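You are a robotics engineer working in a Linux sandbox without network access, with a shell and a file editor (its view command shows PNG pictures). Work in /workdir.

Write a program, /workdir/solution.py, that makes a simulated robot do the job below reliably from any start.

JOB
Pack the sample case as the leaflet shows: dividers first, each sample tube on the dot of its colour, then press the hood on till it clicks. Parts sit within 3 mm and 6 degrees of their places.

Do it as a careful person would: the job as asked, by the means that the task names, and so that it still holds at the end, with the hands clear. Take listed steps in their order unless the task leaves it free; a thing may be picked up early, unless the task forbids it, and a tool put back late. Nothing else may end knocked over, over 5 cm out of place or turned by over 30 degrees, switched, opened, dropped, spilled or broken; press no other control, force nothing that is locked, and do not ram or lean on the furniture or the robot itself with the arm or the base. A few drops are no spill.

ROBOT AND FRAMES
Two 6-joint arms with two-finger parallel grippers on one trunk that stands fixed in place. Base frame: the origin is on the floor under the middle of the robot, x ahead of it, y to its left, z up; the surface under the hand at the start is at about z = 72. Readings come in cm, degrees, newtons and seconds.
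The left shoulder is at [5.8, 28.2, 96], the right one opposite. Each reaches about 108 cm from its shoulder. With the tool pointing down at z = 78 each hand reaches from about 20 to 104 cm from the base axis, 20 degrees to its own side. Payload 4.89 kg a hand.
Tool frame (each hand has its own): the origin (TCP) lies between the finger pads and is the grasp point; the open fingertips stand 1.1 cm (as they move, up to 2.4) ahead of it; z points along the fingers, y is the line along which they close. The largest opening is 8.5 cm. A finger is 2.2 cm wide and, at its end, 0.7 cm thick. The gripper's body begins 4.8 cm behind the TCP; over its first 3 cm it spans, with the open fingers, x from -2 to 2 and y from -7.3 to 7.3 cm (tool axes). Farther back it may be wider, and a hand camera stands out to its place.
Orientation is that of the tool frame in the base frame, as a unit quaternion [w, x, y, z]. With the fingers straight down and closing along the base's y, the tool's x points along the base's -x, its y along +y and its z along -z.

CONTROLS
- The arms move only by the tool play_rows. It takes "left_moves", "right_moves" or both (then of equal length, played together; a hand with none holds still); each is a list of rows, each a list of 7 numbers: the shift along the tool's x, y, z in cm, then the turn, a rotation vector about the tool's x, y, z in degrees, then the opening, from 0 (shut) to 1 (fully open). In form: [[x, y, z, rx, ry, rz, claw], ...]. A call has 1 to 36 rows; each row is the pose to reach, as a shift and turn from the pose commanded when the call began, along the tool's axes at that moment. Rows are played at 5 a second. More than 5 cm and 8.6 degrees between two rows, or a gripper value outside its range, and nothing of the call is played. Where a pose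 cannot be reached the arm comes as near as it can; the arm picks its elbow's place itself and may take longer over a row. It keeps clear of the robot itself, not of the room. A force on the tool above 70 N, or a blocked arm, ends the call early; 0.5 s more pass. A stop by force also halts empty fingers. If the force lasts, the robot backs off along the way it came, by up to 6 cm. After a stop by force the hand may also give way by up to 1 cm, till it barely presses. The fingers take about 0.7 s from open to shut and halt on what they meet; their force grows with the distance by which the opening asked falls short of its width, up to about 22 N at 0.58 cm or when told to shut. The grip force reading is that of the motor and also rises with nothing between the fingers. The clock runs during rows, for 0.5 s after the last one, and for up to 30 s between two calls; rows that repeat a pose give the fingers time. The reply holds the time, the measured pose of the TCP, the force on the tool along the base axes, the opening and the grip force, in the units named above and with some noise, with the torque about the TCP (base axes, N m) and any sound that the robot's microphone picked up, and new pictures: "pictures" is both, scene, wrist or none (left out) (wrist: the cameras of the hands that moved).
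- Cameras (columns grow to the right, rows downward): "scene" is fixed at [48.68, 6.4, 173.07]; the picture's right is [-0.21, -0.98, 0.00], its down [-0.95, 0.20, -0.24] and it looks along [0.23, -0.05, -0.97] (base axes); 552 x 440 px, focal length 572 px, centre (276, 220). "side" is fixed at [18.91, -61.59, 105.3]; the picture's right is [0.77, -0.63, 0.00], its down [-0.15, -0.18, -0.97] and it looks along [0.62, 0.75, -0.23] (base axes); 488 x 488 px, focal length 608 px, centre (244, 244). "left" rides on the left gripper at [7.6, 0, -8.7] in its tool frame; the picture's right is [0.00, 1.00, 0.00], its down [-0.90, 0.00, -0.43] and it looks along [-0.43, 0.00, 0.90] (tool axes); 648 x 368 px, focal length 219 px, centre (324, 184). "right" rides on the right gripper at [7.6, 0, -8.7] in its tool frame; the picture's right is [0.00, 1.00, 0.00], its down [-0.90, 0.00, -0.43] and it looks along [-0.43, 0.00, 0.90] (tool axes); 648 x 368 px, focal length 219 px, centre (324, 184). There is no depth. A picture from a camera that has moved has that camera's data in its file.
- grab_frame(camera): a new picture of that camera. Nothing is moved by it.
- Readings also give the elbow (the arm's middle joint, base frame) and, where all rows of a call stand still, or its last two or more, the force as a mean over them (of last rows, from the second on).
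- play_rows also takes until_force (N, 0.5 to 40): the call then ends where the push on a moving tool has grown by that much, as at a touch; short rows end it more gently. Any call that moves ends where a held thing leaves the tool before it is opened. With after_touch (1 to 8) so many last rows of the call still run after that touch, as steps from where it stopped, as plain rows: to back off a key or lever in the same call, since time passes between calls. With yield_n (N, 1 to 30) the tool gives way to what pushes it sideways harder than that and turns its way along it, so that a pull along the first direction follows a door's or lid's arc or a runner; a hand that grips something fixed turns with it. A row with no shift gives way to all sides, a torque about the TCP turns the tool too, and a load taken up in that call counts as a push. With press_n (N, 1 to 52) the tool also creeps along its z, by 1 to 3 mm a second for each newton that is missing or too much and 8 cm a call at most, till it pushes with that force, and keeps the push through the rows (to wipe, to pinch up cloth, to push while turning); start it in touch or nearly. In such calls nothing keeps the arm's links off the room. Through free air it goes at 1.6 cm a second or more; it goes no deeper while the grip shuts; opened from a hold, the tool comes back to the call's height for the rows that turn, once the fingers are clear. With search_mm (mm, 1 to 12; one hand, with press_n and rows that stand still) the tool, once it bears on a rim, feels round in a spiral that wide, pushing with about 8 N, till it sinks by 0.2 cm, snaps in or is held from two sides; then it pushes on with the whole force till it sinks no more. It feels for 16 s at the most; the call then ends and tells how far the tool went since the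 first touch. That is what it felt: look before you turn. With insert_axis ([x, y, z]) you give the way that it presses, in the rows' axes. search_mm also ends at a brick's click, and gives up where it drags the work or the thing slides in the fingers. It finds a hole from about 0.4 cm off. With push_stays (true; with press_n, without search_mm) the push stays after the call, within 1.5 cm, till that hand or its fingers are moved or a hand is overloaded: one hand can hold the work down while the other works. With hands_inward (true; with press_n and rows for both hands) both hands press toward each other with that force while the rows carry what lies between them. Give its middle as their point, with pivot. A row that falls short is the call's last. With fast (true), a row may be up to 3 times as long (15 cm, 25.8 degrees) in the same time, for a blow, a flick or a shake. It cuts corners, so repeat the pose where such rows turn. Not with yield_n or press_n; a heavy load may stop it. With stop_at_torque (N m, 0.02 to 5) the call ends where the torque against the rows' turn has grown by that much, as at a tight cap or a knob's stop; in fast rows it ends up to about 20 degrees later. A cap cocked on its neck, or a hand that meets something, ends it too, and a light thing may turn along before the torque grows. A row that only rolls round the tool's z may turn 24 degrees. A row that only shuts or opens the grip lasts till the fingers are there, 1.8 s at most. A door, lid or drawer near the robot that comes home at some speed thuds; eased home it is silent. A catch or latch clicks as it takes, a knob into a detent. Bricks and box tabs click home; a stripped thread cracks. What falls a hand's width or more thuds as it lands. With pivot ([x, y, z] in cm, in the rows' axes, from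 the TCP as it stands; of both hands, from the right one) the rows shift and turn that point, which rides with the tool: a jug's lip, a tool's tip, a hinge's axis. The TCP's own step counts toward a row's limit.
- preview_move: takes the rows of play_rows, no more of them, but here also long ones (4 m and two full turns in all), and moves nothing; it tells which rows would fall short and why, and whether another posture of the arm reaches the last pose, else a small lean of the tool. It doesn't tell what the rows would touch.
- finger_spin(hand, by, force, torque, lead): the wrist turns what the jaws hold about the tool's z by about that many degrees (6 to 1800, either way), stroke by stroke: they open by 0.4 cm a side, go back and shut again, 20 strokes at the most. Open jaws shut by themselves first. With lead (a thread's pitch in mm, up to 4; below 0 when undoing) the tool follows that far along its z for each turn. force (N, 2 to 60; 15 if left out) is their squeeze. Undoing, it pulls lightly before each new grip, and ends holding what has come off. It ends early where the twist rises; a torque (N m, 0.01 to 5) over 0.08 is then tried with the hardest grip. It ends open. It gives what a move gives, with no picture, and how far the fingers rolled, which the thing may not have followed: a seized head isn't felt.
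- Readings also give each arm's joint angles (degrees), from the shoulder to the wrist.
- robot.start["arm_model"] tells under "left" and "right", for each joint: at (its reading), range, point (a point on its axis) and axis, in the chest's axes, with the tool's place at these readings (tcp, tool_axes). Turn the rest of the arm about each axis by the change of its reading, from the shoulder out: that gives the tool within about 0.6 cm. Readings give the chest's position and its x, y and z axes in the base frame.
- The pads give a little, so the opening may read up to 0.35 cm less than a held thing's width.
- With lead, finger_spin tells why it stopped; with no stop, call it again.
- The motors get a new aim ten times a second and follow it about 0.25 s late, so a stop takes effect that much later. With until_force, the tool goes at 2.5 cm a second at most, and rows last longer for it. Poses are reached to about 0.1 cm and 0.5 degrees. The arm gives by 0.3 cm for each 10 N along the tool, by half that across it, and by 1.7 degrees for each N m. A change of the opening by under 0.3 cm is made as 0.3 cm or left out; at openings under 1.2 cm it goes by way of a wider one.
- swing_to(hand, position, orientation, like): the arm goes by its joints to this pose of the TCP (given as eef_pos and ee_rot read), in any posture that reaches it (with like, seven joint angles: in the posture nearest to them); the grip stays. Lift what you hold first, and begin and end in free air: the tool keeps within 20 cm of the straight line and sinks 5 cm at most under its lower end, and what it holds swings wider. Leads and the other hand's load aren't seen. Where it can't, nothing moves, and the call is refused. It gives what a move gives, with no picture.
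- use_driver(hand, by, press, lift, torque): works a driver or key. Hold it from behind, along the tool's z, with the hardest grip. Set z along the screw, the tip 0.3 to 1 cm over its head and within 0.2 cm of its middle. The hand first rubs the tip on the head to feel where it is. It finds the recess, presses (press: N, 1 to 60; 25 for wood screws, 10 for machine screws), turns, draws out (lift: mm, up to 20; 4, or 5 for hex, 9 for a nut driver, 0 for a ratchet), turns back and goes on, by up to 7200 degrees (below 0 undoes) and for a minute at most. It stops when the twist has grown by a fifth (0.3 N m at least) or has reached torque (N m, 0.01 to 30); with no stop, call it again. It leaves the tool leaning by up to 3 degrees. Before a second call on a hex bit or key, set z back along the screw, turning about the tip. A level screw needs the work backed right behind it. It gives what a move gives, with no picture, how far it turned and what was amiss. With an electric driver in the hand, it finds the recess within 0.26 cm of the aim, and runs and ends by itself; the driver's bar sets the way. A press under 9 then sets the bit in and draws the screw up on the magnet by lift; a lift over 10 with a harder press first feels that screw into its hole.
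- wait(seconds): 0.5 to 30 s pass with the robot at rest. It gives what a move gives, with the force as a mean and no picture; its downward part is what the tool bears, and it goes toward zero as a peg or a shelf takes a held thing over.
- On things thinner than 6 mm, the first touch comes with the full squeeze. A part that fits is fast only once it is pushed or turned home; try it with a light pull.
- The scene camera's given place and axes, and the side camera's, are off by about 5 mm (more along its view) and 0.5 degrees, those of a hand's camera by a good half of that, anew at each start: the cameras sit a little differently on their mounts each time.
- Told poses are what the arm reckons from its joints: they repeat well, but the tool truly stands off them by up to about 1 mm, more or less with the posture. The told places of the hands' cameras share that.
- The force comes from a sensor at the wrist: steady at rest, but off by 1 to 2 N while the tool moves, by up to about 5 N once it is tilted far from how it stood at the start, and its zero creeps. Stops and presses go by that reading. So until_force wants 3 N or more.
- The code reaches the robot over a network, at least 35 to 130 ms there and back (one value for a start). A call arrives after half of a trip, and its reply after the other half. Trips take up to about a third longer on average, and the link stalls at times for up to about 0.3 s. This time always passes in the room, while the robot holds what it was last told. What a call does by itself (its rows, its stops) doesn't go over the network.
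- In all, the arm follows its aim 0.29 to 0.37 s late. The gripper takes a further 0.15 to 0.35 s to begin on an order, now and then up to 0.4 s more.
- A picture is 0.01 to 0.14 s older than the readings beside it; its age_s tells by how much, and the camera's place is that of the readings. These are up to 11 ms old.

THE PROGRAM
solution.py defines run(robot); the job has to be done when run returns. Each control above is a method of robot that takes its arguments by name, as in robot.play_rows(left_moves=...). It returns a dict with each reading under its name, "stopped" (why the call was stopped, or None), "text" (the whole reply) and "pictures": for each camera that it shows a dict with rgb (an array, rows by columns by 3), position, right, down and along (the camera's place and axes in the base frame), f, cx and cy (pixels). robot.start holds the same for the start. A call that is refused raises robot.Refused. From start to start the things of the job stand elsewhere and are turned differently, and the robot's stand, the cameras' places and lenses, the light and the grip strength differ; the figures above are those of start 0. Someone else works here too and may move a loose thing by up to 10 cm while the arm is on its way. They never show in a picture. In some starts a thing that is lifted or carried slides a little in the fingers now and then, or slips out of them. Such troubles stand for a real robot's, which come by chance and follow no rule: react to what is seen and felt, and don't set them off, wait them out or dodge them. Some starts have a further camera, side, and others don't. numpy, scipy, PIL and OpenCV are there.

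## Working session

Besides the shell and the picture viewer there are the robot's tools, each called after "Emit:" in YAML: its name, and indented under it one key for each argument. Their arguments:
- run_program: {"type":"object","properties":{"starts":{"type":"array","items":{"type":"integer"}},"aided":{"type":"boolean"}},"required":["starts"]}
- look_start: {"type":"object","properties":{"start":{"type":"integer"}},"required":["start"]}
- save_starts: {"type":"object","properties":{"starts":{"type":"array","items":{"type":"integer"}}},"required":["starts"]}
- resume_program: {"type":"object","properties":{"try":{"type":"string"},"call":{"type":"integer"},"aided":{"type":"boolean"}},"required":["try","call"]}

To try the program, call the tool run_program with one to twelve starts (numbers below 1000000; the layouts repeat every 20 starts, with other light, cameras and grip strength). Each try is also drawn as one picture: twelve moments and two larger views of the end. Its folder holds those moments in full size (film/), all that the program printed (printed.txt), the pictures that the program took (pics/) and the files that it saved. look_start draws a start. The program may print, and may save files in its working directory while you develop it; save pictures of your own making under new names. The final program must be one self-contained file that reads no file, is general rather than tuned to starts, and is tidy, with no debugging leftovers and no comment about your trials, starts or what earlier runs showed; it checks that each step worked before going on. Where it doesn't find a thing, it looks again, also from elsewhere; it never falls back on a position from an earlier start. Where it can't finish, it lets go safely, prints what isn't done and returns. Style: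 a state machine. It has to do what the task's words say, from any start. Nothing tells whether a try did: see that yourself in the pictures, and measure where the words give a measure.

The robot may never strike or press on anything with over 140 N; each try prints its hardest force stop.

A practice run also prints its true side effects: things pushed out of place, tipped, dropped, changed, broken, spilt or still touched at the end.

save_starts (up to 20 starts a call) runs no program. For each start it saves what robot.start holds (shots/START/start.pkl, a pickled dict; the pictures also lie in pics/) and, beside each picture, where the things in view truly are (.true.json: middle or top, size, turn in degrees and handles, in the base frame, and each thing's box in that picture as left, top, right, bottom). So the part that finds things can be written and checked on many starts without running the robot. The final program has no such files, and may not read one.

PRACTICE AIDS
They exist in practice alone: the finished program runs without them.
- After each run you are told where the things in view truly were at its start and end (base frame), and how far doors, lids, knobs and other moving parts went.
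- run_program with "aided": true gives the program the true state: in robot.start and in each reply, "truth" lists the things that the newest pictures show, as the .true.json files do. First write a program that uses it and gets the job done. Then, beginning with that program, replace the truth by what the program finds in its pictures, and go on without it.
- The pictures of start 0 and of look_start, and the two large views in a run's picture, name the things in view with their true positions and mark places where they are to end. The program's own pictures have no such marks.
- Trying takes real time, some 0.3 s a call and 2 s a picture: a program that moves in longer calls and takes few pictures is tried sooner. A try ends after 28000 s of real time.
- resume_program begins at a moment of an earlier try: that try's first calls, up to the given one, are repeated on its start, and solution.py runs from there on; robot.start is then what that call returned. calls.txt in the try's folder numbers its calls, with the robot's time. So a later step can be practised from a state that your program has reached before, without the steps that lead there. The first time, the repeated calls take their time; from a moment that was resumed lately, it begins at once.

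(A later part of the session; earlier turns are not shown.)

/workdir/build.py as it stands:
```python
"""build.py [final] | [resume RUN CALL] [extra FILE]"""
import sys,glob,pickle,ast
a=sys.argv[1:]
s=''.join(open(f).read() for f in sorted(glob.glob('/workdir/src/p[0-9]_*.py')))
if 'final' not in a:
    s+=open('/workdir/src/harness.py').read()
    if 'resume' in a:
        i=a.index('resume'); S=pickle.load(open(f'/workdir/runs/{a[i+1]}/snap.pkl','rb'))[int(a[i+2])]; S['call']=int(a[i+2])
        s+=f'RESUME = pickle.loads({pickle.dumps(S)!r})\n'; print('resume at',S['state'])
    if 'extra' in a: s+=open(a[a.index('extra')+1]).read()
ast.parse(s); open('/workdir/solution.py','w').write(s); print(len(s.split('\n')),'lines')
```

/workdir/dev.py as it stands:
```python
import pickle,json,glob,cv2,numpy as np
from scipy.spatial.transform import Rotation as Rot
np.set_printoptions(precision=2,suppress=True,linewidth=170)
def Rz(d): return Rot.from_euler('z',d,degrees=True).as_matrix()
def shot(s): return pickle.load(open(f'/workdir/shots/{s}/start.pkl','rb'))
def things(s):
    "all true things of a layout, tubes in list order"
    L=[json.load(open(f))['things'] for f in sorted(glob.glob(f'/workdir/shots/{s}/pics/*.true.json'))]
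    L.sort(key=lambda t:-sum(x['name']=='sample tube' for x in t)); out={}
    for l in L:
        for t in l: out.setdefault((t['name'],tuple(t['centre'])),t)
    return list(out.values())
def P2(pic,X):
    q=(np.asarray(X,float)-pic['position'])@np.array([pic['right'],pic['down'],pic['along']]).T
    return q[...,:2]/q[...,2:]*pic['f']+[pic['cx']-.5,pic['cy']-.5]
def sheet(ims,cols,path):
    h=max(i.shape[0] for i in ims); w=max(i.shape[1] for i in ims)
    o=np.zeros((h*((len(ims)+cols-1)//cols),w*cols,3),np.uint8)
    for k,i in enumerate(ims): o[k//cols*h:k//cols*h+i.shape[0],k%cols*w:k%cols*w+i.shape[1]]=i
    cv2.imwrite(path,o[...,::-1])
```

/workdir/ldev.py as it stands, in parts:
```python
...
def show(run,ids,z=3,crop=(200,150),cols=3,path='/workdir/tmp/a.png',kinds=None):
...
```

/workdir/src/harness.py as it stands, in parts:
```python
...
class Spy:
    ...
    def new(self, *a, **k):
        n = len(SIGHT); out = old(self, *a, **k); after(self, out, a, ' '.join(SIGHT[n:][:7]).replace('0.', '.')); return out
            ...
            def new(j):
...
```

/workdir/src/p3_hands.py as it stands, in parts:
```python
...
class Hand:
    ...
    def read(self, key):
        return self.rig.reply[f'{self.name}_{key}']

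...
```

```bash
cd /workdir && cat src/p5_world.py
```

```text
# ---------------------------------------------------------------- the table as last seen

class World:
    """Where the case, the rack and the parts are, kept up to date from pictures."""

    def __init__(self):
        self.parts = packing_list()
        self.hood = self.parts[-1]
        self.case = self.rack = None
        self.empty_case, self.rack_shape = case_shape(), rack_shape()

    def case_shape(self):
        packed = [part for part in self.parts[:-1] if part.packed]
        shape = case_shape([part.paint for part in packed if isinstance(part, Tube)])
        for part in packed:
            shape.include(part.shape, part.seat, 1.0 if isinstance(part, Tube) else 0.01)
        return shape

    def walls(self):
        """The case's four walls, then its ledge and its floor."""
        return [block.at(self.case) for block in self.empty_case.blocks]

    def fixtures(self, case=True, rack=True):
        """The bulk of the case and of the rack."""
        blocks = self.walls() if case and self.case is not None else []
        return blocks + [block.at(self.rack) for block in self.rack_shape.blocks if rack and self.rack is not None]

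    def blocks(self, without=None, case=True, rack=True, glass=True):
        """The bulk of all that is known on the table."""
        blocks = self.fixtures(case, rack)
        for part in self.parts:
            if part is not without and (case or not part.packed) and (glass or part is not self.hood):
                blocks += part.blocks()
        return blocks

    def clearance(self, tool, opening, part):
        """How much room a hand has from the table and from all on it but the part."""
        blocks = hand_blocks(tool, opening)
        return min(room(blocks, self.blocks(part)), lowest(blocks) - TABLE)

    def find_case(self, views, radius=14):
        """Update the case's pose; gives how far it has moved, or None if it isn't seen."""
        shape, others = self.case_shape(), self.blocks(case=False, glass=False)
        found = []
        if self.case is not None:
            same = Sighting(shape, self.case, views, 0.4 * LEVEL, others)
            veiled = self.hood.pose is not None and self.in_case(self.hood.middle(), 3)
            if same.edges > 0.7 and same.paint > 0.45 or veiled and same.edges > 0.42:
                return self.set_case(same.pose)
            found.append(same)
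        centre = place(views[0].camera() if self.case is None else self.case)
        found += search(shape, seeds_around(centre, radius, 0.9, range(0, 360, 9)), views, LEVEL, others)
        best = max(found, key=lambda sighting: sighting.score, default=None)
        return self.set_case(best.pose) if best and best.edges > 0.5 and best.score > 0.85 else None

    def set_case(self, pose):
        moved = np.inf if self.case is None else norm(between(self.case, pose) * (1, 1, 1, 0, 0, 0.15))
        self.case = pose
        for part in self.parts:
            if part.packed:
                part.pose = pose @ part.seat
        return moved

    def align(self, views):
        """Take out what error is left in the cameras' places, so that all pictures agree on the case."""
        shape, others = self.case_shape(), self.blocks(case=False, glass=False)
        for view in views:
            seen = fit(shape, self.case, [view], np.array([0.1, 0.1, 0.05, 0.1, 0.1, 0.1]), others)
            view.told = self.case @ inv(seen) @ view.told

    def in_case(self, points, margin=0.0):
        return (abs(apply(inv(self.case), points)[..., :2]) < np.add((9.05, 4.85), margin)).all(-1)

    def in_rack(self, points, height=3.0):
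        return self.rack is not None and (abs(apply(inv(self.rack), points)) < (8.8, 5.5, height)).all(-1)

    def find_rack(self, views, centre, radius):
        """Update the rack's pose, and that of the dividers in it; tells whether it was seen."""
        shape, others = self.rack_shape, self.blocks(rack=False, glass=False)
        found = [] if self.rack is None else [Sighting(shape, self.rack, views, 0.5 * LEVEL, others)]
        if not found or found[0].edges < 0.7 or found[0].paint < 0.3:
            found += search(shape, seeds_around(centre, radius, 0.9, range(0, 180, 9)), views, LEVEL, count=5)
        best = max(found, key=lambda sighting: sighting.score, default=None)
        if best is None or best.edges < 0.45 or best.paint < 0.2:
            return False
        if self.rack is not None:
            best.pose = nearest([best.pose, best.pose @ turn('z', 180)], self.rack)
            for part in self.parts:
                if isinstance(part, Divider) and part.pose is not None and self.in_rack(part.middle()):
                    part.pose = best.pose @ inv(self.rack) @ part.pose
        self.rack = best.pose
        return True

    def find(self, part, views, centre, radius, fallen=True, doubt=0.0):
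        """Look for a part around a point, standing and, if need be, fallen; tells whether it was seen.

        Some doubt is allowed where a closer look will follow.
        """
        best, most, astray = None, -np.inf, False
        finders = [(self.standing, 0.1), (self.lying, 0.12), (self.on_edge, -0.2), (self.fallen, 0), (self.unmoved, 0)]
        for finder, bonus in finders if fallen else finders[:1]:
            for sighting in finder(part, views, centre, radius):
                misses = sum(norm(part.middle(sighting.pose) - miss) < 2 for miss in part.misses)
                merit = sighting.score + 0.6 * (sighting.edges - 0.8) + bonus - 0.25 * misses
                if merit > most and part.convinces(sighting, doubt):
                    best, most, astray = sighting, merit, finder != self.standing
            if most > (1.5 if part.home is None else 1.9):
                break
        if best:
            part.shape, part.pose = best.shape, best.pose
        if astray and isinstance(part, Divider):
            part.turn_right_way(views, self.blocks(part, glass=False))
        return bool(best)

    def standing(self, part, views, centre, radius):
        """The sightings of a part that stands as it should: in its seat, in the rack or on the table."""
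        others = self.blocks(part, glass=False)
        found = [Sighting(part.standing, self.case @ part.seat, views, part.play, others)]
        if isinstance(part, Divider):
            return found + self.racked(part, views, centre, radius)
        if isinstance(part, Tube):
            return found + search(part.standing, seeds_around(centre, radius, 0.6, [0]), views, part.play, others, 4)
        seeds = seeds_around(centre, radius, 0.8, range(0, 180, 9))
        return found + search(part.standing, seeds[~self.in_case(seeds[:, :3, 3], 4)], views, part.play, others, 6)

    def racked(self, part, views, centre, radius):
        """The sightings of a divider in the rack's slots: outer ones first, as they are easier to get at."""
        if not self.find_rack(views, centre, radius + 5):
            return []
        taken = [other.middle() for other in self.parts
                 if isinstance(other, Divider) and other is not part and other.pose is not None]
        slots = [self.rack @ move(0, y, FLOOR) for y in sorted(RACK_SLOTS, key=abs, reverse=True)]
        slots = [slot for slot in slots if all(norm(part.middle(slot) - middle) > 1.5 for middle in taken)]
        shape, spread = part.standing, part.play * (1, 1, 0.3, 0.3, 0.3, 0.5)
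        found = [Sighting(shape, climb(shape, slot, views, spread), views, part.play) for slot in slots]
        found = [sighting for sighting in found if part.convinces(sighting)]
        return [sighting for sighting in found if sighting.edges > max(other.edges for other in found) - 0.15][:1]

    def lying(self, part, views, centre, radius):
        """The sightings of a part in the ways in which it can lie on the table or on the rack."""
        found = []
        spots = seeds_around(centre, radius, 0.6, range(0, 360, 10))
        spots = spots[~self.in_case(spots[:, :3, 3])]
        spots[:, 2, 3] += RACK_TOP * self.in_rack(spots[:, :3, 3])
        for rest in part.rests:
            upward = abs(rest[2, :3]) > 0.7
            spread = np.r_[np.where(upward, 0.08, 0.5), np.where(upward, 6, 0.5)]
            found += self.polish(part, spots @ rest.astype(np.float32), views, spread)
        return found

    def on_edge(self, part, views, centre, radius):
        """The sightings of a divider that has landed upright, by its top alone: its faces may be in the shade."""
        if not isinstance(part, Divider):
            return []
        sieves = self.sieves(part, views)
        feet = painted_points('streak', sieves, centre, radius) - HIGH * UP
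        seeds = seeds_at(feet[feet[:, 2] > TABLE - 0.4], range(0, 180, 4))
        found = search(part.standing, seeds, views, ON_EDGE, self.blocks(part, glass=False), 8, sieves)
        return [sighting for sighting in found
                if self.has_room(part, sighting.pose) and not self.in_rack(place(sighting.pose), RACK_TOP - 0.3)]

    def fallen(self, part, views, centre, radius):
        """The sightings of a part in any attitude, around the points that have its paint."""
        points = painted_points(part.paint, self.sieves(part, views), centre, radius)
        attitudes = (np.array(part.attitudes()) @ move(*-np.array(part.heart))).astype(np.float32)
        corners = np.vstack([block.corners() for block in part.loose.blocks])
        depths = (attitudes[:, 2, :3] @ corners.T).min(1) + attitudes[:, 2, 3]
        i, j = np.nonzero(points[:, 2:] + depths > TABLE - 0.6)
        seeds = attitudes[j]
        seeds[:, :3, 3] += points[i]
        return self.polish(part, seeds, views, part.tumble)

    def unmoved(self, part, views, *_):
        """The sightings of a fallen part where it was last seen."""
        known = part.pose is not None and part.shape is part.loose
        return self.polish(part, part.pose[None], views, part.tumble) if known else []

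    def sieves(self, part, views):
        """The pictures, and the same again without the things that are easily taken for a part."""
        if part.paint != 'white':
            return views
        known = [block for other in self.parts[:-1] if other is not part for block in other.blocks()]
        return views + [view.without(known + self.walls()[:4]) for view in views]

    def polish(self, part, seeds, views, spread):
        """Search for a fallen part, then try again from the best finds and from the poses that look like them."""
        others = self.blocks(part, glass=False)
        found = search(part.loose, seeds, views, spread, others, 12, self.sieves(part, views))
        found = [sighting for sighting in found if self.has_room(part, sighting.pose)][:3]
        starts = [pose for sighting in found for pose in part.lookalikes(sighting.pose)]
        starts += [climb(part.loose, sighting.pose, views, spread, others) for sighting in found]
        again = [Sighting(part.loose, pose, views, spread, others) for pose in starts]
        return found + [sighting for sighting in again if self.has_room(part, sighting.pose)]

    def has_room(self, part, pose):
        """Whether a part can be at a pose: above the table, and not where the case, the rack or another part are."""
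        blocks = [block.at(pose) for block in part.loose.blocks]
        others = [other for other in self.parts[:-1] if other is not part and other.pose is not None]
        core = np.vstack([block.core() for block in blocks])
        solid = self.fixtures() + [block for other in others if other.packed for block in other.blocks()]
        taken = [block.contains(core) for block in solid]
        free = (room(blocks, self.walls()) > -0.5 and np.any(taken, axis=0).mean() < 0.4
                and all(norm(part.middle(pose) - other.middle()) > 0.6 for other in others))
        return lowest(blocks) > TABLE - 0.7 and (free or part is self.hood)

    def refine(self, part, views):
        """Tells whether a part is still where it was last seen; the pose of a standing one is improved."""
        sighting = Sighting(part.shape, part.pose, views, part.play, self.blocks(part, glass=False))
        if part.shape is part.loose:
            return sighting.edges > 0.55 and norm(place(sighting.pose) - place(part.pose)) < 0.8
        there = part.convinces(sighting, 0.3)
        if there:
            part.pose = sighting.pose
        return there

    def confirm(self, part, views):
        """Tells whether the pictures show a part in its seat."""
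        part.shape, part.pose = part.standing, self.case @ part.seat
        return self.refine(part, views) and part.sits_in(self.case)


# ---------------------------------------------------------------- planning

class Plan(NamedTuple):
    cost: float
    hand: Hand = None
    grip: Grip = None
    pose: np.ndarray = None    # of the part


NO_PLAN = Plan(np.inf)


def cheapest(plans, *extras):
    """The best of some plans, with further costs that are worked out only where they can matter."""
    best = NO_PLAN
    for plan in sorted(plans, key=lambda plan: plan.cost):
        cost = plan.cost
        for extra in extras:
            if cost < best.cost:
                cost += extra(plan)
        if cost < best.cost:
            best = plan._replace(cost=cost)
    return best


def crowding(spare):
    return 10 * max(0.3 - spare, 0) + 40 * max(-spare, 0) if spare > -0.25 else np.inf


def plan_seat(world, part, hand, grip):
    """Which way round the part best goes into the case."""
    plans = [Plan(max(hand.effort(raised(seat @ grip.pose, height)) for height in (0, 9)), hand, grip, seat)
             for seat in part.seats(world.case)]
    return cheapest(plans, lambda plan: crowding(world.clearance(plan.pose @ grip.pose, grip.width + 1.2, part)))


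def plan_hand_over(world, part, giver, held):
    """Where one hand should offer the part, and how the other then takes it."""
    taker, plans = giver.other, []
    giving = hand_blocks(held.pose, held.opening)
    for yaw, grip in itertools.product(part.twins, part.grips()[:5]):
        grip = grip._replace(pose=turn('z', yaw) @ grip.pose)
        ways = np.array([-held.pose[:3, 2], -grip.pose[:3, 2]])
        if not -0.6 < ways[0] @ ways[1] < 0.6 or grip.pose[:3, 0] @ ways[0] > 0.3:
            continue
        up, across = unit(ways.sum(0)), unit(ways[0] - ways[1]) * giver.side
        upright = np.eye(4)
        upright[:3, :3] = np.cross(across, up), across, up
        for lean in (-20, 0, 20):
            pose = move(60, 0, TABLE + 20) @ turn('y', lean) @ upright
            plans.append(Plan(giver.effort(pose @ held.pose) + taker.effort(grip.tool(pose, 5)) + grip.cost, taker, grip, pose))
    return cheapest(plans, lambda plan: crowding(room(hand_blocks(plan.grip.pose, plan.grip.opening), giving) - 0.4),
                    lambda plan: plan_seat(world, part, taker, plan.grip).cost)


def plan_grasp(world, part, hands, shift=(0, 0, 0)):
    """The hand, the grip and the way round that are easiest at both ends and clear of other things."""
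    plans, onward = [], {}
    for hand, yaw, grip in itertools.product(hands, part.twins, part.grips()):
        pose = move(*shift) @ part.pose @ turn('z', yaw)
        tool = pose @ grip.pose
        if 180 - tilt(tool) < 48:
            cost = max(hand.effort(tool), hand.effort(raised(tool, 9))) + ((180 - tilt(tool)) / 14) ** 2 + grip.cost
            cost += 6 * sum(norm(between(tool, fumble) * (1, 1, 1, 0.15, 0.15, 0.15)) < 1 for fumble in part.fumbles)
            plans.append(Plan(cost + 0.2 * (hand is not hands[0]), hand, grip, pose))

    def next_step(plan):
        key = plan.hand, plan.grip.pose.tobytes()
        if key not in onward:
            onward[key] = (plan_seat if plan.grip.final else plan_hand_over)(world, part, plan.hand, plan.grip).cost
        return onward[key]

    def coming(plan):
        tools = [plan.grip.tool(plan.pose, distance) for distance in (0, 1.3, 2.6)]
        return crowding(min(world.clearance(tool, plan.grip.opening, part) for tool in tools))

    def closing(plan):
        return min(40 * max(-world.clearance(plan.pose @ plan.grip.pose, plan.grip.width, part) - 0.05, 0), 12)

    return cheapest(plans, coming, closing, next_step)


def plan_nudge(world, part, hands):
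    """Where the shut fingers set out to shift a fallen part, their way, and whether it leans.

    A divider that leans is swept off by its upper edge. What lies is drawn to where a grip fits.
    """
    def spare(way):
        return room([block.at(move(*way)) for block in part.blocks()], world.blocks(part))

    rising = part.pose[:3, 2] * np.sign(part.pose[2, 2])
    leans = isinstance(part, Divider) and rising[2] > 0.2
    if leans:
        way = -unit(rising * (1, 1, 0))
        start, way = part.middle() + HIGH / 2 * rising - 1.5 * way - 0.15 * UP, 3 * way
    else:
        start = part.middle() + (part.middle()[2] - lowest(part.blocks())) * UP
        ways = apply(turn('z', bearing(rising)), np.vstack([1.5 * circle(8), 4.5 * circle(8)]))
        ways = sorted(ways, key=lambda way: -min(spare(way), spare(way / 2)))
        ways = [way for way in ways[:8] if spare(way) > min(spare(ways[0]), 0) - 0.1]
        way = min(ways, key=lambda way: plan_grasp(world, part, hands, way).cost + norm(way))
    tools = [move(*start + fingertip(0) * UP) @ turn('z', yaw) @ DOWN for yaw in range(0, 360, 15)]
    plans = [Plan(hand.effort(tool), hand, None, tool) for hand in hands for tool in tools]
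    return cheapest(plans, lambda plan: crowding(world.clearance(plan.pose, 0, part))), move(*way), leans
```

```bash
cd /workdir && cat src/harness.py mkdrop.sh sh.sh tmp/stop1.py && python build.py resume 024_start143 87 extra tmp/stop1.py && ./sh.sh 024_start143 'call 8[0-9]' 5
```

```text
# ================================================================ DEV HARNESS (not in the final program)
import sys, pickle, time, traceback, copy
np.set_printoptions(precision=2, suppress=True, linewidth=170)
LOG = []; EVENTS = []; NOTES = []; JOB = [None]; STATE = ['']; CALLS = [0]
def note(*a):
    NOTES.append(' '.join(str(x) for x in a))
def _truth(r):
    T = r.get('truth')
    return None if T is None else (T['things'] if isinstance(T, dict) else T)
_view = Hand.view
def view(self, picture):
    v = _view(self, picture); j = JOB[0]; r = LASTR[0]
    v.index = len(LOG)
    LOG.append(dict(pic={**picture, 'rgb': cv2.imencode('.png', picture['rgb'])[1]}, hand=self.name, T=self.pose, gap=self.gap, To=self.other.pose, gapo=self.other.gap,
                    mount=self.mount.copy(), truth=_truth(r), state=STATE[0], part=j.part.name if j.part else None, call=CALLS[0]))
    return v
Hand.view = view
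LASTR = [None]
class Spy:
    def __init__(s, robot): s.robot = robot; s.start = robot.start; s.Refused = robot.Refused
    def __getattr__(s, n):
        def f(**k):
            r = getattr(s.robot, n)(**k); LASTR[0] = r; CALLS[0] += 1
            extra = [l for l in r['text'].split('\n') if l and not l.startswith(('time', 'left_', 'right_', 'chest', 'right joints', 'left joints'))] if n == 'play_rows' else []
            if n == 'play_rows':
                h = 'left' if 'left_moves' in k else 'right'
                if extra or r['stopped'] or 'press_n' in k:
                    note('   #%d' % CALLS[0], h[0], np.array(r[h + '_eef_pos']), 'F', r[h + '_contact_force'], 'T', r[h + '_ft_torque'], 'gap', r[h + '_finger_gap'], (r['stopped'] or '').replace('the force on the tool changed by as much as', 'force')[:60], [e[:150] for e in extra if e[:20] not in (r['stopped'] or '')])
            return r
        return f
def _near(name, pose, part):
    want = {'Divider': 'divider', 'Tube': 'sample tube', 'Hood': 'case hood'}[type(part).__name__] if part else 'sample case'
    mid = part.middle(pose) if part else apply(pose, 1.55 * UP)
    T = [t for l in LOG[-2:] for t in (l['truth'] or []) if t['name'].endswith(want)]
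    if not T: return ''
    t = min(T[::-1], key=lambda t: round(norm(mid - t['centre']), 1))
    return 'err%s tilt %.1f/%s' % (mid - t['centre'], tilt(pose), t['tilt'])
_S = Sighting.__init__
SIGHT = []
def _sinit(s, *a, **k): _S(s, *a, **k); SIGHT.append('%.2f+%.2f' % (s.edges, s.paint))
Sighting.__init__ = _sinit
def _wrap(cls, name, after):
    old = getattr(cls, name)
    def new(self, *a, **k):
        n = len(SIGHT); out = old(self, *a, **k); after(self, out, a, ' '.join(SIGHT[n:][:7]).replace('0.', '.')); return out
    setattr(cls, name, new)
def _ix(views): return [v.index for v in views]
_wrap(World, 'find_case', lambda w, o, a, s: (note('  case', _ix(a[0]), o if o is None else round(o, 2), s, _near('', w.case, None) if o is not None else ''), EVENTS.append(('case', _ix(a[0]), w.case, [p.name for p in w.parts if p.packed]))))
_wrap(World, 'find', lambda w, o, a, s: (note('  find', a[0].name, _ix(a[1]), o, s, (_near('', a[0].pose, a[0]) + (' LOOSE' if a[0].shape is a[0].loose else '')) if o else ''), EVENTS.append(('loose' if a[0].shape is a[0].loose else 'find', _ix(a[1]), a[0].pose if o else None, a[0].name))))
_wrap(World, 'refine', lambda w, o, a, s: (note('  refine', a[0].name, _ix(a[1]), o, s, _near('', a[0].pose, a[0])), EVENTS.append(('loose' if a[0].shape is a[0].loose else 'refine', _ix(a[1]), a[0].pose, a[0].name))))
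_wrap(World, 'confirm', lambda w, o, a, s: note('  confirm', o, between(w.case @ a[0].seat, a[0].pose)))
_wrap(World, 'fallen', lambda w, o, a, s: note('  fallen', ' '.join('%.2f+%.2f' % (x.edges, x.paint) for x in o)))
_m = Job.see_hold
def see_hold(j, views):
    g = j.grip; o = _m(j, views)
    note('  hold', _ix(views), ' '.join(SIGHT[-2:]), 'slid', between(inv(g.pose), inv(j.grip.pose)), _near('', j.part.pose, j.part))
    EVENTS.append(('loose', _ix(views), j.part.pose, j.part.name)); return o
Job.see_hold = see_hold
_ch = Job.check_hold
def check_hold(j):
    _ch(j)
    if sys._getframe(1).f_code.co_name == 'lower': note('  height', round(j.height(), 2))
Job.check_hold = check_hold
_sv = Job.side_view
def side_view(j, p):
    t = _sv(j, p); d = unit(apply(t, LENS)[:2] - p[:2]); note('  side az %.0f off %.0f' % (bearing(d), np.degrees(np.arccos(min(1, abs(d @ j.hand.pose[:2, 1])))))); return t
Job.side_view = side_view
_pg = plan_grasp
def plan_grasp(*a):
    t = time.process_time(); o = _pg(*a)
    if len(a) > 3: return o
    note('  plan', o.hand and (o.hand.name, 'cost %.1f slant %.0f width %.1f' % (o.cost, 180 - tilt(o.pose @ o.grip.pose), o.grip.width), o.grip.final), 'cpu %.1f' % (time.process_time() - t)); return o
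CAL = []
_cal = calibrate
def calibrate(*a):
    o = _cal(*a); CAL.append((round(o[1], 2), _near('', o[0], None))); return o
SNAP = {}
for st in State:
    if hasattr(Job, st.name.lower()):
        def mk(n, old):
            def new(j):
                STATE[0] = n; w = j.world
                SNAP[CALLS[0]] = dict(state=n, case=w.case, rack=w.rack, parts={p.name: (p.pose, p.packed, p.inspected, p.shape is p.loose) for p in w.parts}, part=j.part.name if j.part else None, homes={p.name: p.home for p in w.parts},
                                      hand=j.rig.hands.index(j.hand) if j.hand else None, grip=j.grip and tuple(j.grip), origin=j.origin, clicked=j.rig.clicked, mounts=[h.mount.copy() for h in j.rig.hands],
                                      aims=[h.aim for h in j.rig.hands], openings=[h.opening for h in j.rig.hands], uncal=len(j.uncalibrated))
                note(n.upper(), j.part.name if j.part else '', j.hand.name if j.hand else '', '#%d' % CALLS[0], 't=%.0f' % j.rig.reply['time'])
                try: return old(j)
                except Trouble as t: note('TROUBLE', t); raise
                finally:
                    if n == 'calibrate': note('  mounts', j.rig.hands[0].mount, j.rig.hands[1].mount, ' '.join(SIGHT[-8:]), CAL[-1:])
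            return new
        setattr(Job, st.name.lower(), mk(st.name.lower(), getattr(Job, st.name.lower())))
_print = print
def print(*a):
    note('>', *a)
    if not str(a[0]).startswith('packed'): _print(*a)
def restore(j, s):
    w = j.world; w.case, w.rack = s['case'], s['rack']
    if isinstance(s['parts'], list): s['part'] = None if s['part'] is None else w.parts[s['part']].name; s['parts'] = {p.name: x for p, x in zip(w.parts, s['parts'])}
    w.parts[:] = [p for p in w.parts if p.name in s['parts']]
    for p, (pose, packed, ins, loose) in zip(w.parts, s['parts'].values()): p.pose, p.packed, p.inspected, p.shape = pose, packed, ins, p.loose if loose else p.standing
    for p in w.parts: p.home = s['homes'][p.name] if 'homes' in s else flat(*place(w.rack)[:2], bearing(w.rack[:, 0])) @ move(0, 4.5) if p.packed or p.name == s['part'] else None
    j.part = {p.name: p for p in w.parts}.get(s['part']); j.hand = None if s['hand'] is None else j.rig.hands[s['hand']]
    j.grip, j.origin, j.rig.clicked = s['grip'] and Grip(*s['grip']), s['origin'], s['clicked']; j.uncalibrated = j.rig.hands[2 - s['uncal']:]
    for h, m, a, o in zip(j.rig.hands, s['mounts'], s['aims'], s['openings']): h.mount[:] = m; h.aim = a; h.opening = o
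    first = [getattr(j, s['state'])]; real = j.calibrate
    j.calibrate = lambda: first.pop()() if first else real()
def run(robot):
    t0 = time.process_time(); j = JOB[0] = Job(Spy(robot)); LASTR[0] = robot.start
    if RESUME: restore(j, RESUME); CALLS[0] = RESUME['call']
    try:
        EXTRA(j); j.run()
    except Exception: _print(traceback.format_exc()[-1200:]); note(traceback.format_exc())
    finally:
        _print('calls', CALLS[0], 'pics', len(LOG), 'cpu %.0f' % (time.process_time() - t0), 't %.0f' % j.rig.reply['time'])
        pickle.dump((LOG, EVENTS), open('log.pkl', 'wb')); pickle.dump(SNAP, open('snap.pkl', 'wb')); open('notes.txt', 'w').write('\n'.join(NOTES))
RESUME = None
def EXTRA(j): pass
#!/bin/bash
# mkdrop.sh div|tube|hood SEED [build args]
case $1 in
 div) L="['long divider','first short divider','second short divider','third short divider']";;
 tube) L="[c+' tube' for c in 'black red yellow blue purple orange green white'.split()]+['hood']";;
esac
sed -e "s/DROPLIST/$L/" -e "s/SEED/$2/" tmp/drop.py > tmp/drop_x.py; shift; shift
python build.py extra tmp/drop_x.py "$@"
#!/bin/bash
# sh.sh RUN FROM-PATTERN NLINES [WIDTH]
awk -v p="$2" '$0 ~ p {f=1} f{print}' /workdir/runs/$1/notes.txt | grep -v -e '^> ' -e '^RECOVER' -e '^  side' -e '^  fallen' -e '^  case' | sed -e "s/\['stops so far[^]]*\]//" -e 's/stopped in row [0-9]* ([a-z]* hand)://' -e 's/True //' -e 's/ cpu .*//' -e 's/ divider//' -e 's/ T \[[^]]*\]//' | head -$3 | cut -c1-${4:-165}
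PATIENCE = 6
def EXTRA(j):
    j.choose = lambda: State.STOPPED
resume at seek
1967 lines
```

Emit:
resume_program:
  try: "024_start143"
  call: 87
  aided: true

```text
start 143: the program ran to its end; ended at 351 s after 30 calls; force stops 0; side effects: none; picture: runs/030_start143/film.png
truly, at the start (base frame, cm): sample case middle [68.3, -0.9, 73.5], turned -91.0 degrees; long divider middle [74.3, -13.7, 73.7], turned -7.0 degrees; short divider middle [73.3, -22.7, 73.7], turned -7.0 degrees; short divider middle [73.6, -19.7, 73.7], turned -7.0 degrees; short divider middle [74.0, -16.7, 73.7], turned -7.0 degrees; sample tube middle [77.3, 23.9, 75.3], turned 66.0 degrees; sample tube middle [79.7, 14.8, 75.3], turned -93.0 degrees; sample tube middle [49.0, 24.6, 75.3], turned -51.0 degrees; sample tube middle [56.6, 24.4, 75.3], turned 101.0 degrees; sample tube middle [87.3, 18.8, 75.3], turned -146.0 degrees; sample tube middle [86.9, 35.0, 75.3], turned -177.0 degrees; sample tube middle [56.8, 12.7, 75.3], turned 41.0 degrees; sample tube middle [57.6, 2.1, 75.3], turned -110.0 degrees; case hood middle [82.8, -0.4, 76.1], turned -89.0 degrees; thumb nut middle [67.0, 30.7, 72.8], turned 0.0 degrees; divider rack middle [73.8, -18.2, 72.6], turned -7.0 degrees
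truly, at the end (base frame, cm): sample case middle [68.3, -0.8, 73.5], turned -91.0 degrees; long divider middle [68.3, -0.8, 73.7], turned -91.0 degrees; short divider middle [68.3, 3.4, 73.7], turned 179.0 degrees; short divider middle [73.6, -19.7, 73.7], turned -7.0 degrees; short divider middle [74.0, -16.7, 73.7], turned -7.0 degrees; sample tube middle [77.3, 23.9, 75.3], turned 66.0 degrees; sample tube middle [79.7, 14.8, 75.3], turned -93.0 degrees; sample tube middle [49.0, 24.6, 75.3], turned -51.0 degrees; sample tube middle [56.6, 24.4, 75.3], turned 101.0 degrees; sample tube middle [87.3, 18.8, 75.3], turned -146.0 degrees; sample tube middle [86.9, 35.0, 75.3], turned -177.0 degrees; sample tube middle [56.8, 12.7, 75.3], turned 41.0 degrees; sample tube middle [57.6, 2.1, 75.3], turned -110.0 degrees; case hood middle [83.0, -0.4, 76.1], turned -89.0 degrees; divider rack middle [73.8, -18.2, 72.6], turned -7.0 degrees; small spring middle [75.4, 30.3, 73.0], turned 0.0 degrees
calls 117 pics 13 cpu 39 t 351
```

```bash
cd /workdir && ./sh.sh 030_start143 'SEEK' 40 && python build.py resume 024_start141 165 extra tmp/stop1.py
```

```text
SEEK first short right #87 t=243
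  find first short [0, 1, 2] .29+.21 .99+.83 .40+.00 .18+.04 .52+.32 .52+.32 .37+.24 err[-3.1   1.    5.24] tilt 179.7/0 LOOSE
LOCATE first short right #91 t=254
  plan ('right', 'cost 28.8 slant 35 width 0.3', False)
  find first short [3, 4] .17+.20 .00+.00 .18+.07 .22+.02 .26+.04 .19+.07 .25+.05 err[-0.32  0.    0.11] tilt 144.9/39 LOOSE
  plan ('right', 'cost 27.0 slant 1 width 0.3', False)
  find first short [5, 6] .21+.09 1.00+.67 .28+.00 .22+-.04 .39+.36 .40+.39 .41+.37 err[ 0.   -0.01 -0.01] tilt 39.3/39 LOOSE
PICK first short right #96 t=297
  plan ('left', 'cost 5.8 slant 15 width 0.3', True)
  refine first short [7] .95+.02 err[ 0.   -0.01 -0.01] tilt 39.3/39
CARRY first short left #103 t=323
INSERT first short left #106 t=332
  hold [9, 10] 0.84+0.64 0.86+0.64 slid [-0.07  0.01 -0.03  0.18  0.51 -0.24] err[ 0.06  0.11 -0.05] tilt 0.5/0
   #113 l [70.9   3.44 76.18] F [0.7, -0.4, -0.9] gap 0.28  force was asked; the commanded []
  height 0.04
CHECK first short left #113 t=346
  refine first short [11, 12] .97+.80 err[ 0.04  0.12 -0.03] tilt 0.4/0
  confirm [-0.03  0.06 -0.02  0.35  0.25  0.24]
resume at seek
1967 lines
```

Emit:
resume_program:
  try: "024_start141"
  call: 165
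  aided: true

```text
start 141: the program ran to its end; ended at 726 s after 53 calls; force stops 0; side effects: none; picture: runs/031_start141/film.png
truly, at the start (base frame, cm): sample case middle [58.2, 1.4, 73.5], turned 15.0 degrees; long divider middle [63.4, -13.0, 73.7], turned 19.0 degrees; short divider middle [66.3, -21.5, 73.7], turned 19.0 degrees; short divider middle [65.3, -18.7, 73.7], turned 19.0 degrees; short divider middle [64.3, -15.8, 73.7], turned 19.0 degrees; sample tube middle [65.5, 18.9, 75.3], turned -79.0 degrees; sample tube middle [62.7, 25.5, 75.3], turned -119.0 degrees; sample tube middle [84.4, 20.7, 75.3], turned -1.0 degrees; sample tube middle [92.8, 29.9, 75.3], turned -97.0 degrees; sample tube middle [87.5, 35.8, 75.3], turned -24.0 degrees; sample tube middle [77.8, 19.9, 75.3], turned -159.0 degrees; sample tube middle [43.0, 19.9, 75.3], turned -52.0 degrees; sample tube middle [69.8, 28.6, 75.3], turned 1.0 degrees; case hood middle [83.1, 5.7, 76.1], turned -101.0 degrees; divider rack middle [64.8, -17.2, 72.6], turned 19.0 degrees; thumb nut middle [67.0, 35.7, 72.8], turned 0.0 degrees
truly, at the end (base frame, cm): sample case middle [58.1, 1.3, 73.5], turned 15.0 degrees; long divider middle [58.1, 1.3, 73.7], turned 15.0 degrees; short divider middle [54.1, 0.2, 73.7], turned 105.0 degrees; short divider middle [65.2, -18.2, 73.7], turned 20.0 degrees; short divider middle [60.2, -10.7, 73.0], turned -79.0 degrees; sample tube middle [65.5, 18.9, 75.3], turned -79.0 degrees; sample tube middle [62.7, 25.5, 75.3], turned -119.0 degrees; sample tube middle [84.4, 20.7, 75.3], turned -1.0 degrees; sample tube middle [92.8, 29.9, 75.3], turned -97.0 degrees; sample tube middle [87.5, 35.8, 75.3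], turned -24.0 degrees; sample tube middle [77.8, 19.9, 75.3], turned -159.0 degrees; sample tube middle [43.0, 19.9, 75.3], turned -52.0 degrees; sample tube middle [69.8, 28.6, 75.3], turned 1.0 degrees; case hood middle [83.1, 5.7, 76.1], turned -101.0 degrees; divider rack middle [64.7, -16.8, 72.6], turned 20.0 degrees; duster middle [65.2, -60.9, 73.7], its own corners [[69.1, -51.8, 72.1], [64.3, -59.4, 72.0], [69.0, -62.9, 74.8], [68.3, -58.0, 72.2]], 29% lying open
pick second short divider: the fingers met something
hand_over second short divider: it can not be made out in the fingers
hand_over second short divider: it can not be made out in the fingers
hand_over second short divider: it can not be made out in the fingers
calls 218 pics 25 cpu 58 t 726
```

```bash
cd /workdir && ./sh.sh 031_start141 'SEEK|LOCATE' 70 190; ls runs/031_start141 runs/031_start141/pics
```

```text
SEEK second short right #165 t=540
  find second short [0, 1, 2] .26+.10 .97+.92 .45+.07 .29+-.01 .56+.00 .68+.50 .69+.49 err[0.02 0.06 0.  ] tilt 169.1/168 LOOSE
LOCATE second short right #168 t=546
  plan ('left', 'cost 25.9 slant 24 width 0.3', False)
  find second short [3, 4] .50+-.17 1.00+.97 .73+.07 .63+.12 .97+.02 .62+.28 .38+.35 err[ 0.28 -0.67  0.4 ] tilt 39.2/0 LOOSE
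  plan ('right', 'cost 28.6 slant 39 width 0.3', True)
  find second short [5, 6] .23+.16 1.00+.96 .53+.08 .84+.00 .84+.00 .78+.67 .78+.67 err[-0.    0.1  -0.63] tilt 179.5/168 LOOSE
  plan ('right', 'cost 28.7 slant 35 width 0.3', False)
  find second short [7, 8] .29+.13 .99+.74 .69+.12 .00+.00 .52+.00 .79+.64 .79+.64 err[-0.09  0.3   1.18] tilt 50.3/0 LOOSE
PICK second short right #176 t=599
  plan ('right', 'cost 14.5 slant 48 width 0.3', True)
  refine second short [9] .68+.37 err[-0.09  0.3   1.18] tilt 50.3/0
   #180 r [56.09 -1.92 77.66] F [0.2, -1.4, 4.3] gap 1.76  force was asked; the commande []
TROUBLE the fingers met something
SEEK second short right #181 t=619
  find second short [10, 11, 12] .38+.10 .92+.96 .52+.08 .02+.00 .62+.04 .63+.25 .57+.33 err[-0.04  0.58 -0.1 ] tilt 3.3/168
LOCATE second short right #185 t=630
  plan ('left', 'cost 1.1 slant 3 width 0.3', True)
  find second short [13, 14, 15] .36+-.15 .99+.98 .37+.11 .63+.07 .45+.01 .45+.35 .43+.39 err[-0.16 -0.02  0.09] tilt 165.6/168 LOOSE
PICK second short left #188 t=646
  plan ('left', 'cost 25.8 slant 24 width 0.3', False)
  refine second short [16] .96+.54 err[-0.16 -0.02  0.09] tilt 165.6/168
HAND_OVER second short left #193 t=669
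  hold [17, 18] 0.00+-0.08 0.00+0.00 slid [ 0.  0. -0.  0. -0.  0.] err[0.01 0.02 0.02] tilt 84.7/85
TROUBLE it can not be made out in the fingers
HAND_OVER second short left #199 t=681
  hold [19, 20] 0.00+-0.08 0.17+0.01 slid [ 0.  0. -0.  0. -0.  0.] err[0.06 0.   0.01] tilt 84.7/85
TROUBLE it can not be made out in the fingers
HAND_OVER second short left #205 t=693
  hold [21, 22] 0.00+-0.08 0.00+0.00 slid [ 0.  0. -0.  0. -0.  0.] err[ 0.1   0.05 -0.08] tilt 84.1/84
TROUBLE it can not be made out in the fingers
PUT_BACK second short left #211 t=704
   #214 l [59.04 -8.07 75.91] F [-0.7, 0.1, 2.1] gap 0.28  force was asked; the commande []
INSPECT second short left #216 t=722
  refine long [23, 24] .97+.74 err[0.02 0.06 0.05] tilt 1.2/0
  confirm [-0.02 -0.03  0.06 -1.22  0.1   0.12]
  refine first short [23, 24] 1.00+.75 err[0.   0.1  0.08] tilt 0.7/0
  confirm [-0.01 -0.02  0.08  0.28 -0.66 -0.01]
runs/031_start141:
calls.txt
film
film.png
log.pkl
notes.txt
pics
printed.txt
snap.pkl
solution.py

runs/031_start141/pics:
206_right.json
206_right.png
207_right.json
207_right.png
208_right.json
208_right.png
211_left.json
211_left.png
212_left.json
212_left.png
214_right.json
214_right.png
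215_right.json
215_right.png
216_right.json
216_right.png
218_right.json
218_right.png
220_right.json
220_right.png
225_left.json
225_left.png
226_left.json
226_left.png
227_left.json
227_left.png
229_left.json
229_left.png
230_left.json
230_left.png
231_left.json
231_left.png
233_left.json
233_left.png
241_right.json
241_right.png
242_left.json
242_left.png
247_right.json
247_right.png
248_left.json
248_left.png
253_right.json
253_right.png
255_left.json
255_left.png
262_left.json
262_left.png
263_left.json
263_left.png
```

```bash
cd /workdir && cat ldev.py t_view.py vdev.py | head -120
```

```text
exec(open('/workdir/vdev.py').read())
for f in sorted(glob.glob('/workdir/src/p[3-9]_*.py')): exec(open(f).read())
def load(run):
    L,E=pickle.load(open(f'/workdir/runs/{run}/log.pkl','rb')); return L,E
def lview(l,mount=None):
    pic={**l['pic'],'rgb':cv2.imdecode(l['pic']['rgb'],1)}
    return View(pic,l['mount'].copy() if mount is None else mount,[b.at(l['T']) for b in finger_blocks(l['gap'])]+hand_blocks(l['To'],l['gapo']))
PARTS={p.name:p for p in packing_list()}
def show(run,ids,z=3,crop=(200,150),cols=3,path='/workdir/tmp/a.png',kinds=None):
    L,E=load(run); ims=[]
    for i in ids:
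        v=lview(L[i]); items=[]
        for k,ix,pose,x in E:
            if i in ix and pose is not None and (kinds is None or k in kinds):
                items.append((case_shape([n.split()[0] for n in x]) if k=='case' else PARTS[x].loose if k in('measure','loose') else PARTS[x].standing,pose))
        im=draw(v,items,z,crop if items else None) if items or not crop else cv2.resize(v.rgb,(int(crop[0]*z),int(crop[0]*z*368/648)))
        cv2.putText(im,str(i),(5,20),0,.7,(255,255,0),2); ims.append(im)
    sheet(ims,cols,path)
"""t_view.py RUN:ix,ix,ix ... : crops around the true place of the part in work"""
exec(open('/workdir/t_fall.py').read().split("if __name__")[0])
ims=[]
for a in sys.argv[1:]:
    run,ids=a.split(':'); ids=[int(i) for i in ids.split(',')]
    for r,st,ix,w,part,V,T in cases([run],9):
        if ix[0]!=ids[0]: continue
        c=part.middle(); t=min(T,key=lambda t:norm(np.subtract(t['centre'],c))) if T else None
        print(a,part.name,st,t and {k:t[k] for k in ('centre','tilt','yaw','size') if k in t})
        for v in (V+V)[:3]:
            p=v.project(np.array([t['centre'] if t else c]))[0]; w_,h_=(200,110) if 'long' in part.name else (130,72); z=520/w_
            x0=int(np.clip(p[0]-w_/2,0,648-w_)); y0=int(np.clip(p[1]-h_/2,0,368-h_))
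            im=cv2.resize(v.rgb[y0:y0+h_,x0:x0+w_],(520,286),interpolation=cv2.INTER_CUBIC); cv2.putText(im,run[-3:]+' %d'%ix[0],(5,20),0,.6,(255,255,0),2); ims.append(im)
sheet(ims,3,'/workdir/tmp/a.png')
import pickle,json,glob,time,sys
for f in ('p0_head','p1_shapes','p2_vision'): exec(open(f'/workdir/src/{f}.py').read())
from dev import shot,things,sheet
np.set_printoptions(precision=2,suppress=True,linewidth=170)
def tool(p,R):
    T=move(*p); T[:3,:3]=R; return T
def mkview(l,mount=None):
    pic=l['pic']; v=View(pic,np.zeros(6) if mount is None else mount)
    T=l['T'] if 'T' in l else tool(l['p'],l['R'])
    v.blocks=[b.at(T) for b in finger_blocks(l['gap'])]; return v
def startviews(s):
    S=shot(s); out=[]
    for h in ('left','right'):
        q=S[h+'_ee_rot']; R=Rotation.from_quat([*q[1:],q[0]]).as_matrix()
        out.append(mkview(dict(pic=S['pictures'][h],p=S[h+'_eef_pos'],R=R,gap=S[h+'_finger_gap'])))
    return out
def draw(view,items,z=2,crop=None,others=(),mask=False):
    im=view.rgb.copy()
    if mask: im[~view.clear]=(im[~view.clear]*.6+(90,0,90)).astype(np.uint8)
    im=cv2.resize(im,None,fx=z,fy=z,interpolation=cv2.INTER_CUBIC); P=[]
    for shape,pose in items:
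        pts,pix,nn,sg=view.outline(shape,pose,others); P.append(view.project(apply(pose,shape.edges[:,:3])))
        if not len(pts): continue
        off,st=view.trace(pix,nn,sg,2)
        for p,o,s in zip(pix,off,st):
            cv2.circle(im,tuple(((p+.5)*z*16-8).astype(int).tolist()),14,(0,255,0) if abs(o)<.9 and s>.015 else (255,0,0),-1,cv2.LINE_AA,4)
    if crop:
        c=np.vstack(P).mean(0) if crop is True or len(crop)==2 else crop[2:]; w,h=(200,150) if crop is True else crop[:2]
        x0=int(np.clip(c[0]-w/2,0,648-w)*z); y0=int(np.clip(c[1]-h/2,0,368-h)*z); im=im[y0:y0+int(h*z),x0:x0+int(w*z)]
    return im
def tthings(l):
    T=l['truth']; return T['things'] if isinstance(T,dict) else T
def tpose(t): return flat(*t['centre'][:2],t['yaw'],t['foot_top_z'][0])
```

```bash
cd /workdir && python -c "
from PIL import Image
import glob
fs=['241_right','242_left','225_left','226_left','211_left','212_left']
im=Image.new('RGB',(1296,368*3))
for i,f in enumerate(fs): im.paste(Image.open(f'runs/031_start141/pics/{f}.png'),((i%2)*648,(i//2)*368))
im.save('tmp/a.png')"
```

```text
(no output)
```

View /workdir/tmp/a.png

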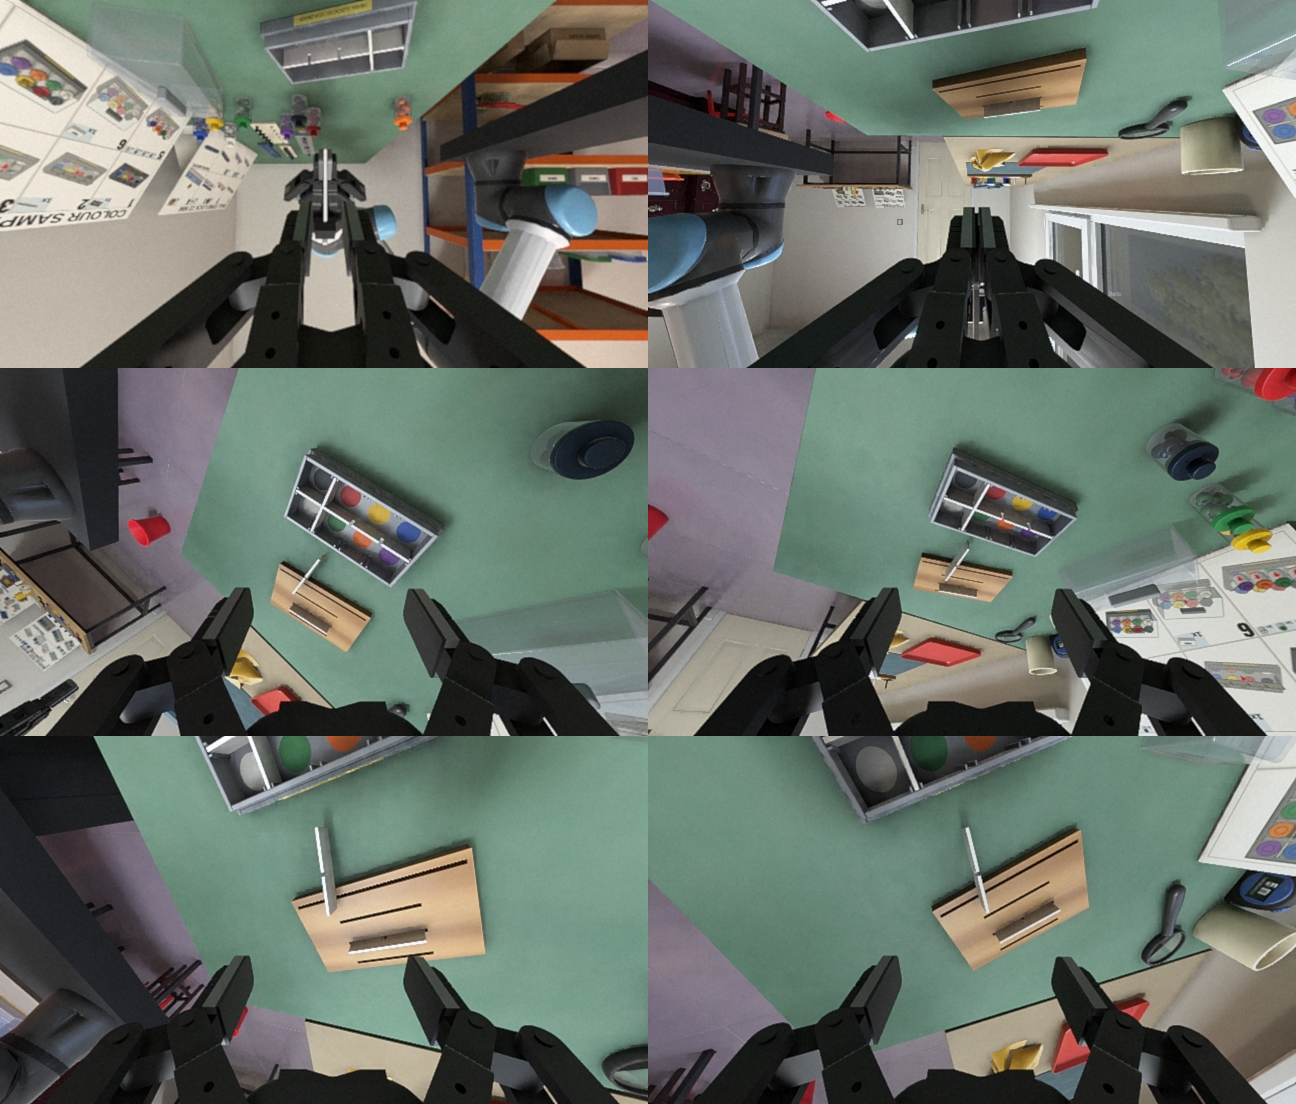

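```bash
cd /workdir && cat t_fall.py | head -60; cat t_fall2.py; python - <<'E'
exec(open('ldev.py').read())
show('031_start141',[0,1,2,3,4,5,6,7,8,10,11,12],z=2,crop=(240,150),cols=3,kinds=('loose','find'))
E
```

```text
exec(open('/workdir/ldev.py').read())
import os
def cases(runs,per=3):
    for run in runs:
        L,E=load(run); S=pickle.load(open(f'/workdir/runs/{run}/snap.pkl','rb')); seen=set(); cnt={}; old={}
        for k,ix,pose,x in E:
            if k not in('find','loose') or not 2<=len(ix)<=3 or tuple(ix) in seen: continue
            st=L[ix[0]]['state']
            if st not in('seek','locate'): continue
            seen.add(tuple(ix)); s=S[max(c for c in S if c<L[ix[0]]['call'])]
            w=World(); w.case,w.rack=s['case'],s['rack']
            P=s['parts'] if isinstance(s['parts'],dict) else {p.name:v for p,v in zip(w.parts,s['parts'])}
            w.parts[:]=[p for p in w.parts if p.name in P]
            for p in w.parts: p.pose,p.packed,p.inspected,lo=P[p.name]; p.shape=p.loose if lo else p.standing
            part=[p for p in w.parts if p.name==x][0]
            if st=='locate' and not cnt.get((x,'seek')): continue
            cnt[x,st]=cnt.get((x,st),0)+1
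            if cnt[x,st]>per or part.pose is None: continue
            want={'Divider':'divider','Tube':'sample tube','Hood':'case hood'}[type(part).__name__]
            T=[t for i in ix for t in (L[i]['truth'] or []) if t['name'].endswith(want)]
            T=[t for t in T if all(norm(np.subtract(t['centre'],o))>1 for n,o in old.items() if n!=x)]
            if st=='seek' and cnt[x,st]==1 and [t for t in T if t['tilt']>20]: old[x]=[t for t in T if t['tilt']>20][0]['centre']
            T=[t for t in T if t['tilt']>20 or all(q is part or q.pose is None or norm(q.middle()-t['centre'])>1.2 for q in w.parts)]
            yield run,st,ix,w,part,[lview(L[i]) for i in ix],T
if __name__=='__main__':
    kind=sys.argv[1]; runs=[d.split('/')[-1] for a in sys.argv[2:] for d in sorted(glob.glob(f'/workdir/runs/{a}*'))]; good=n=0; t0=time.process_time(); G=[]
    for run,st,ix,w,part,V,T in cases(runs,int(os.environ.get("PER",2))):
        if kind not in part.name: continue
        c=np.r_[part.middle()[:2],TABLE+2]; part.pose=None
        if not T or min(norm(np.subtract(t['centre'],c)[:2]) for t in T)>(19 if st=='seek' else 11): continue
        ok=w.find(part,V,c,part.stray if st=='seek' else 13,doubt=.15*(st=='seek')); n+=1; line='none'
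        if ok:
            t=min(T,key=lambda t:norm(part.middle()-t['centre'])); e=part.middle()-t['centre']; dt=tilt(part.pose)-t['tilt']
            s=Sighting(part.shape,part.pose,V,0.01*part.play,w.blocks(part,glass=False))
            line='%s tilt %.0f/%d %.2f+%.2f'%(e,tilt(part.pose),t['tilt'],s.edges,s.paint)
            if norm(e)<.35 and abs(dt)<4: good+=1; G.append((round(s.edges,2),round(s.paint,2))); continue
        print(run[-3:],part.name,st,ix,line,[(t['centre'],t['tilt']) for t in T if t['tilt']>20][:1] if line=='none' else '',flush=True)
    print(good,'of',n,'cpu/find %.1f'%((time.process_time()-t0)/n),'weakest',[tuple(map(float,g)) for g in sorted(G)[:5]],min(g[1] for g in G))
"""t_fall2.py KIND RUNPREFIXES : parallel offline test, remembers results to show changes"""
import os; os.environ['OMP_NUM_THREADS']=os.environ['OPENBLAS_NUM_THREADS']='1'
exec(open('/workdir/t_fall.py').read().split("if __name__")[0])
cv2.setNumThreads(1)
from multiprocessing import Pool
def one(run):
    out=[]
    if not os.path.exists(f'/workdir/runs/{run}/log.pkl'): return out
    for run,st,ix,w,part,V,T in cases([run],int(os.environ.get("PER",2))):
        if kind not in part.name: continue
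        if ONLY and f'{run[-3:]}:{ix[0]}' not in ONLY: continue
        c=np.r_[part.middle()[:2],TABLE+2]; part.pose=None; part.home=np.eye(4)
        if not T or min(norm(np.subtract(t['centre'],c)[:2]) for t in T)>(14 if st=='seek' else 11): continue
        t0=time.process_time(); who={}
        for n in ('standing','lying','on_edge','fallen'):
            def mk(n,f):
                def g(*a):
                    o=f(*a)
                    for s in o: who[id(s.pose)]=(n,s)
                    return o
                return g
            setattr(w,n,mk(n,getattr(w,n)))
        ok=w.find(part,V,c,part.stray if st=='seek' else 13,doubt=.15*(st=='seek')); line='none'; good=False; by=''
        if ok:
            t=min(T,key=lambda t:norm(part.middle()-t['centre'])); e=part.middle()-t['centre']; dt=tilt(part.pose)-t['tilt']
            by,s=who.get(id(part.pose)) or min(who.values(),key=lambda x:(round(norm(part.middle(x[1].pose)-part.middle()),3)))
            line='%s tilt %.0f/%d %.2f+%.2f %s'%(e,tilt(part.pose),t['tilt'],s.edges,s.paint,by)
            good=norm(e)<.4 and abs(dt)<(11 if by in('standing','on_edge') else 4)
        if ONLY or not good:
            t=min(T,key=lambda t:norm(np.subtract(t['centre'],c)))
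            near=sorted((round(float(norm(part.middle(s.pose)-t['centre'])),1),n,round(float(tilt(s.pose))),'%.2f+%.2f'%(s.edges,s.paint)) for n,s in who.values())[:3]
            print(f'{run[-3:]}:{ix[0]}',part.name[:12],st,line,'| nearest',' '.join('%s/%s/%s/%s'%x for x in near),flush=True)
        out.append((good,by,time.process_time()-t0))
    return out
kind=sys.argv[1]; ONLY=[a for a in sys.argv[2:] if ':' in a]
runs=[d.split('/')[-1] for a in sys.argv[2:] if ':' not in a for d in sorted(glob.glob(f'/workdir/runs/{a}*'))]
if ONLY: runs=[r for r in runs if any(o[:3]==r[-3:] for o in ONLY)]
with Pool(2) as p: R=sum(p.map(one,runs,1),[])
import collections
print(sum(r[0] for r in R),'of',len(R),dict(collections.Counter(r[1] for r in R if r[0])),'cpu/find %.1f'%np.mean([r[2] for r in R]))
```

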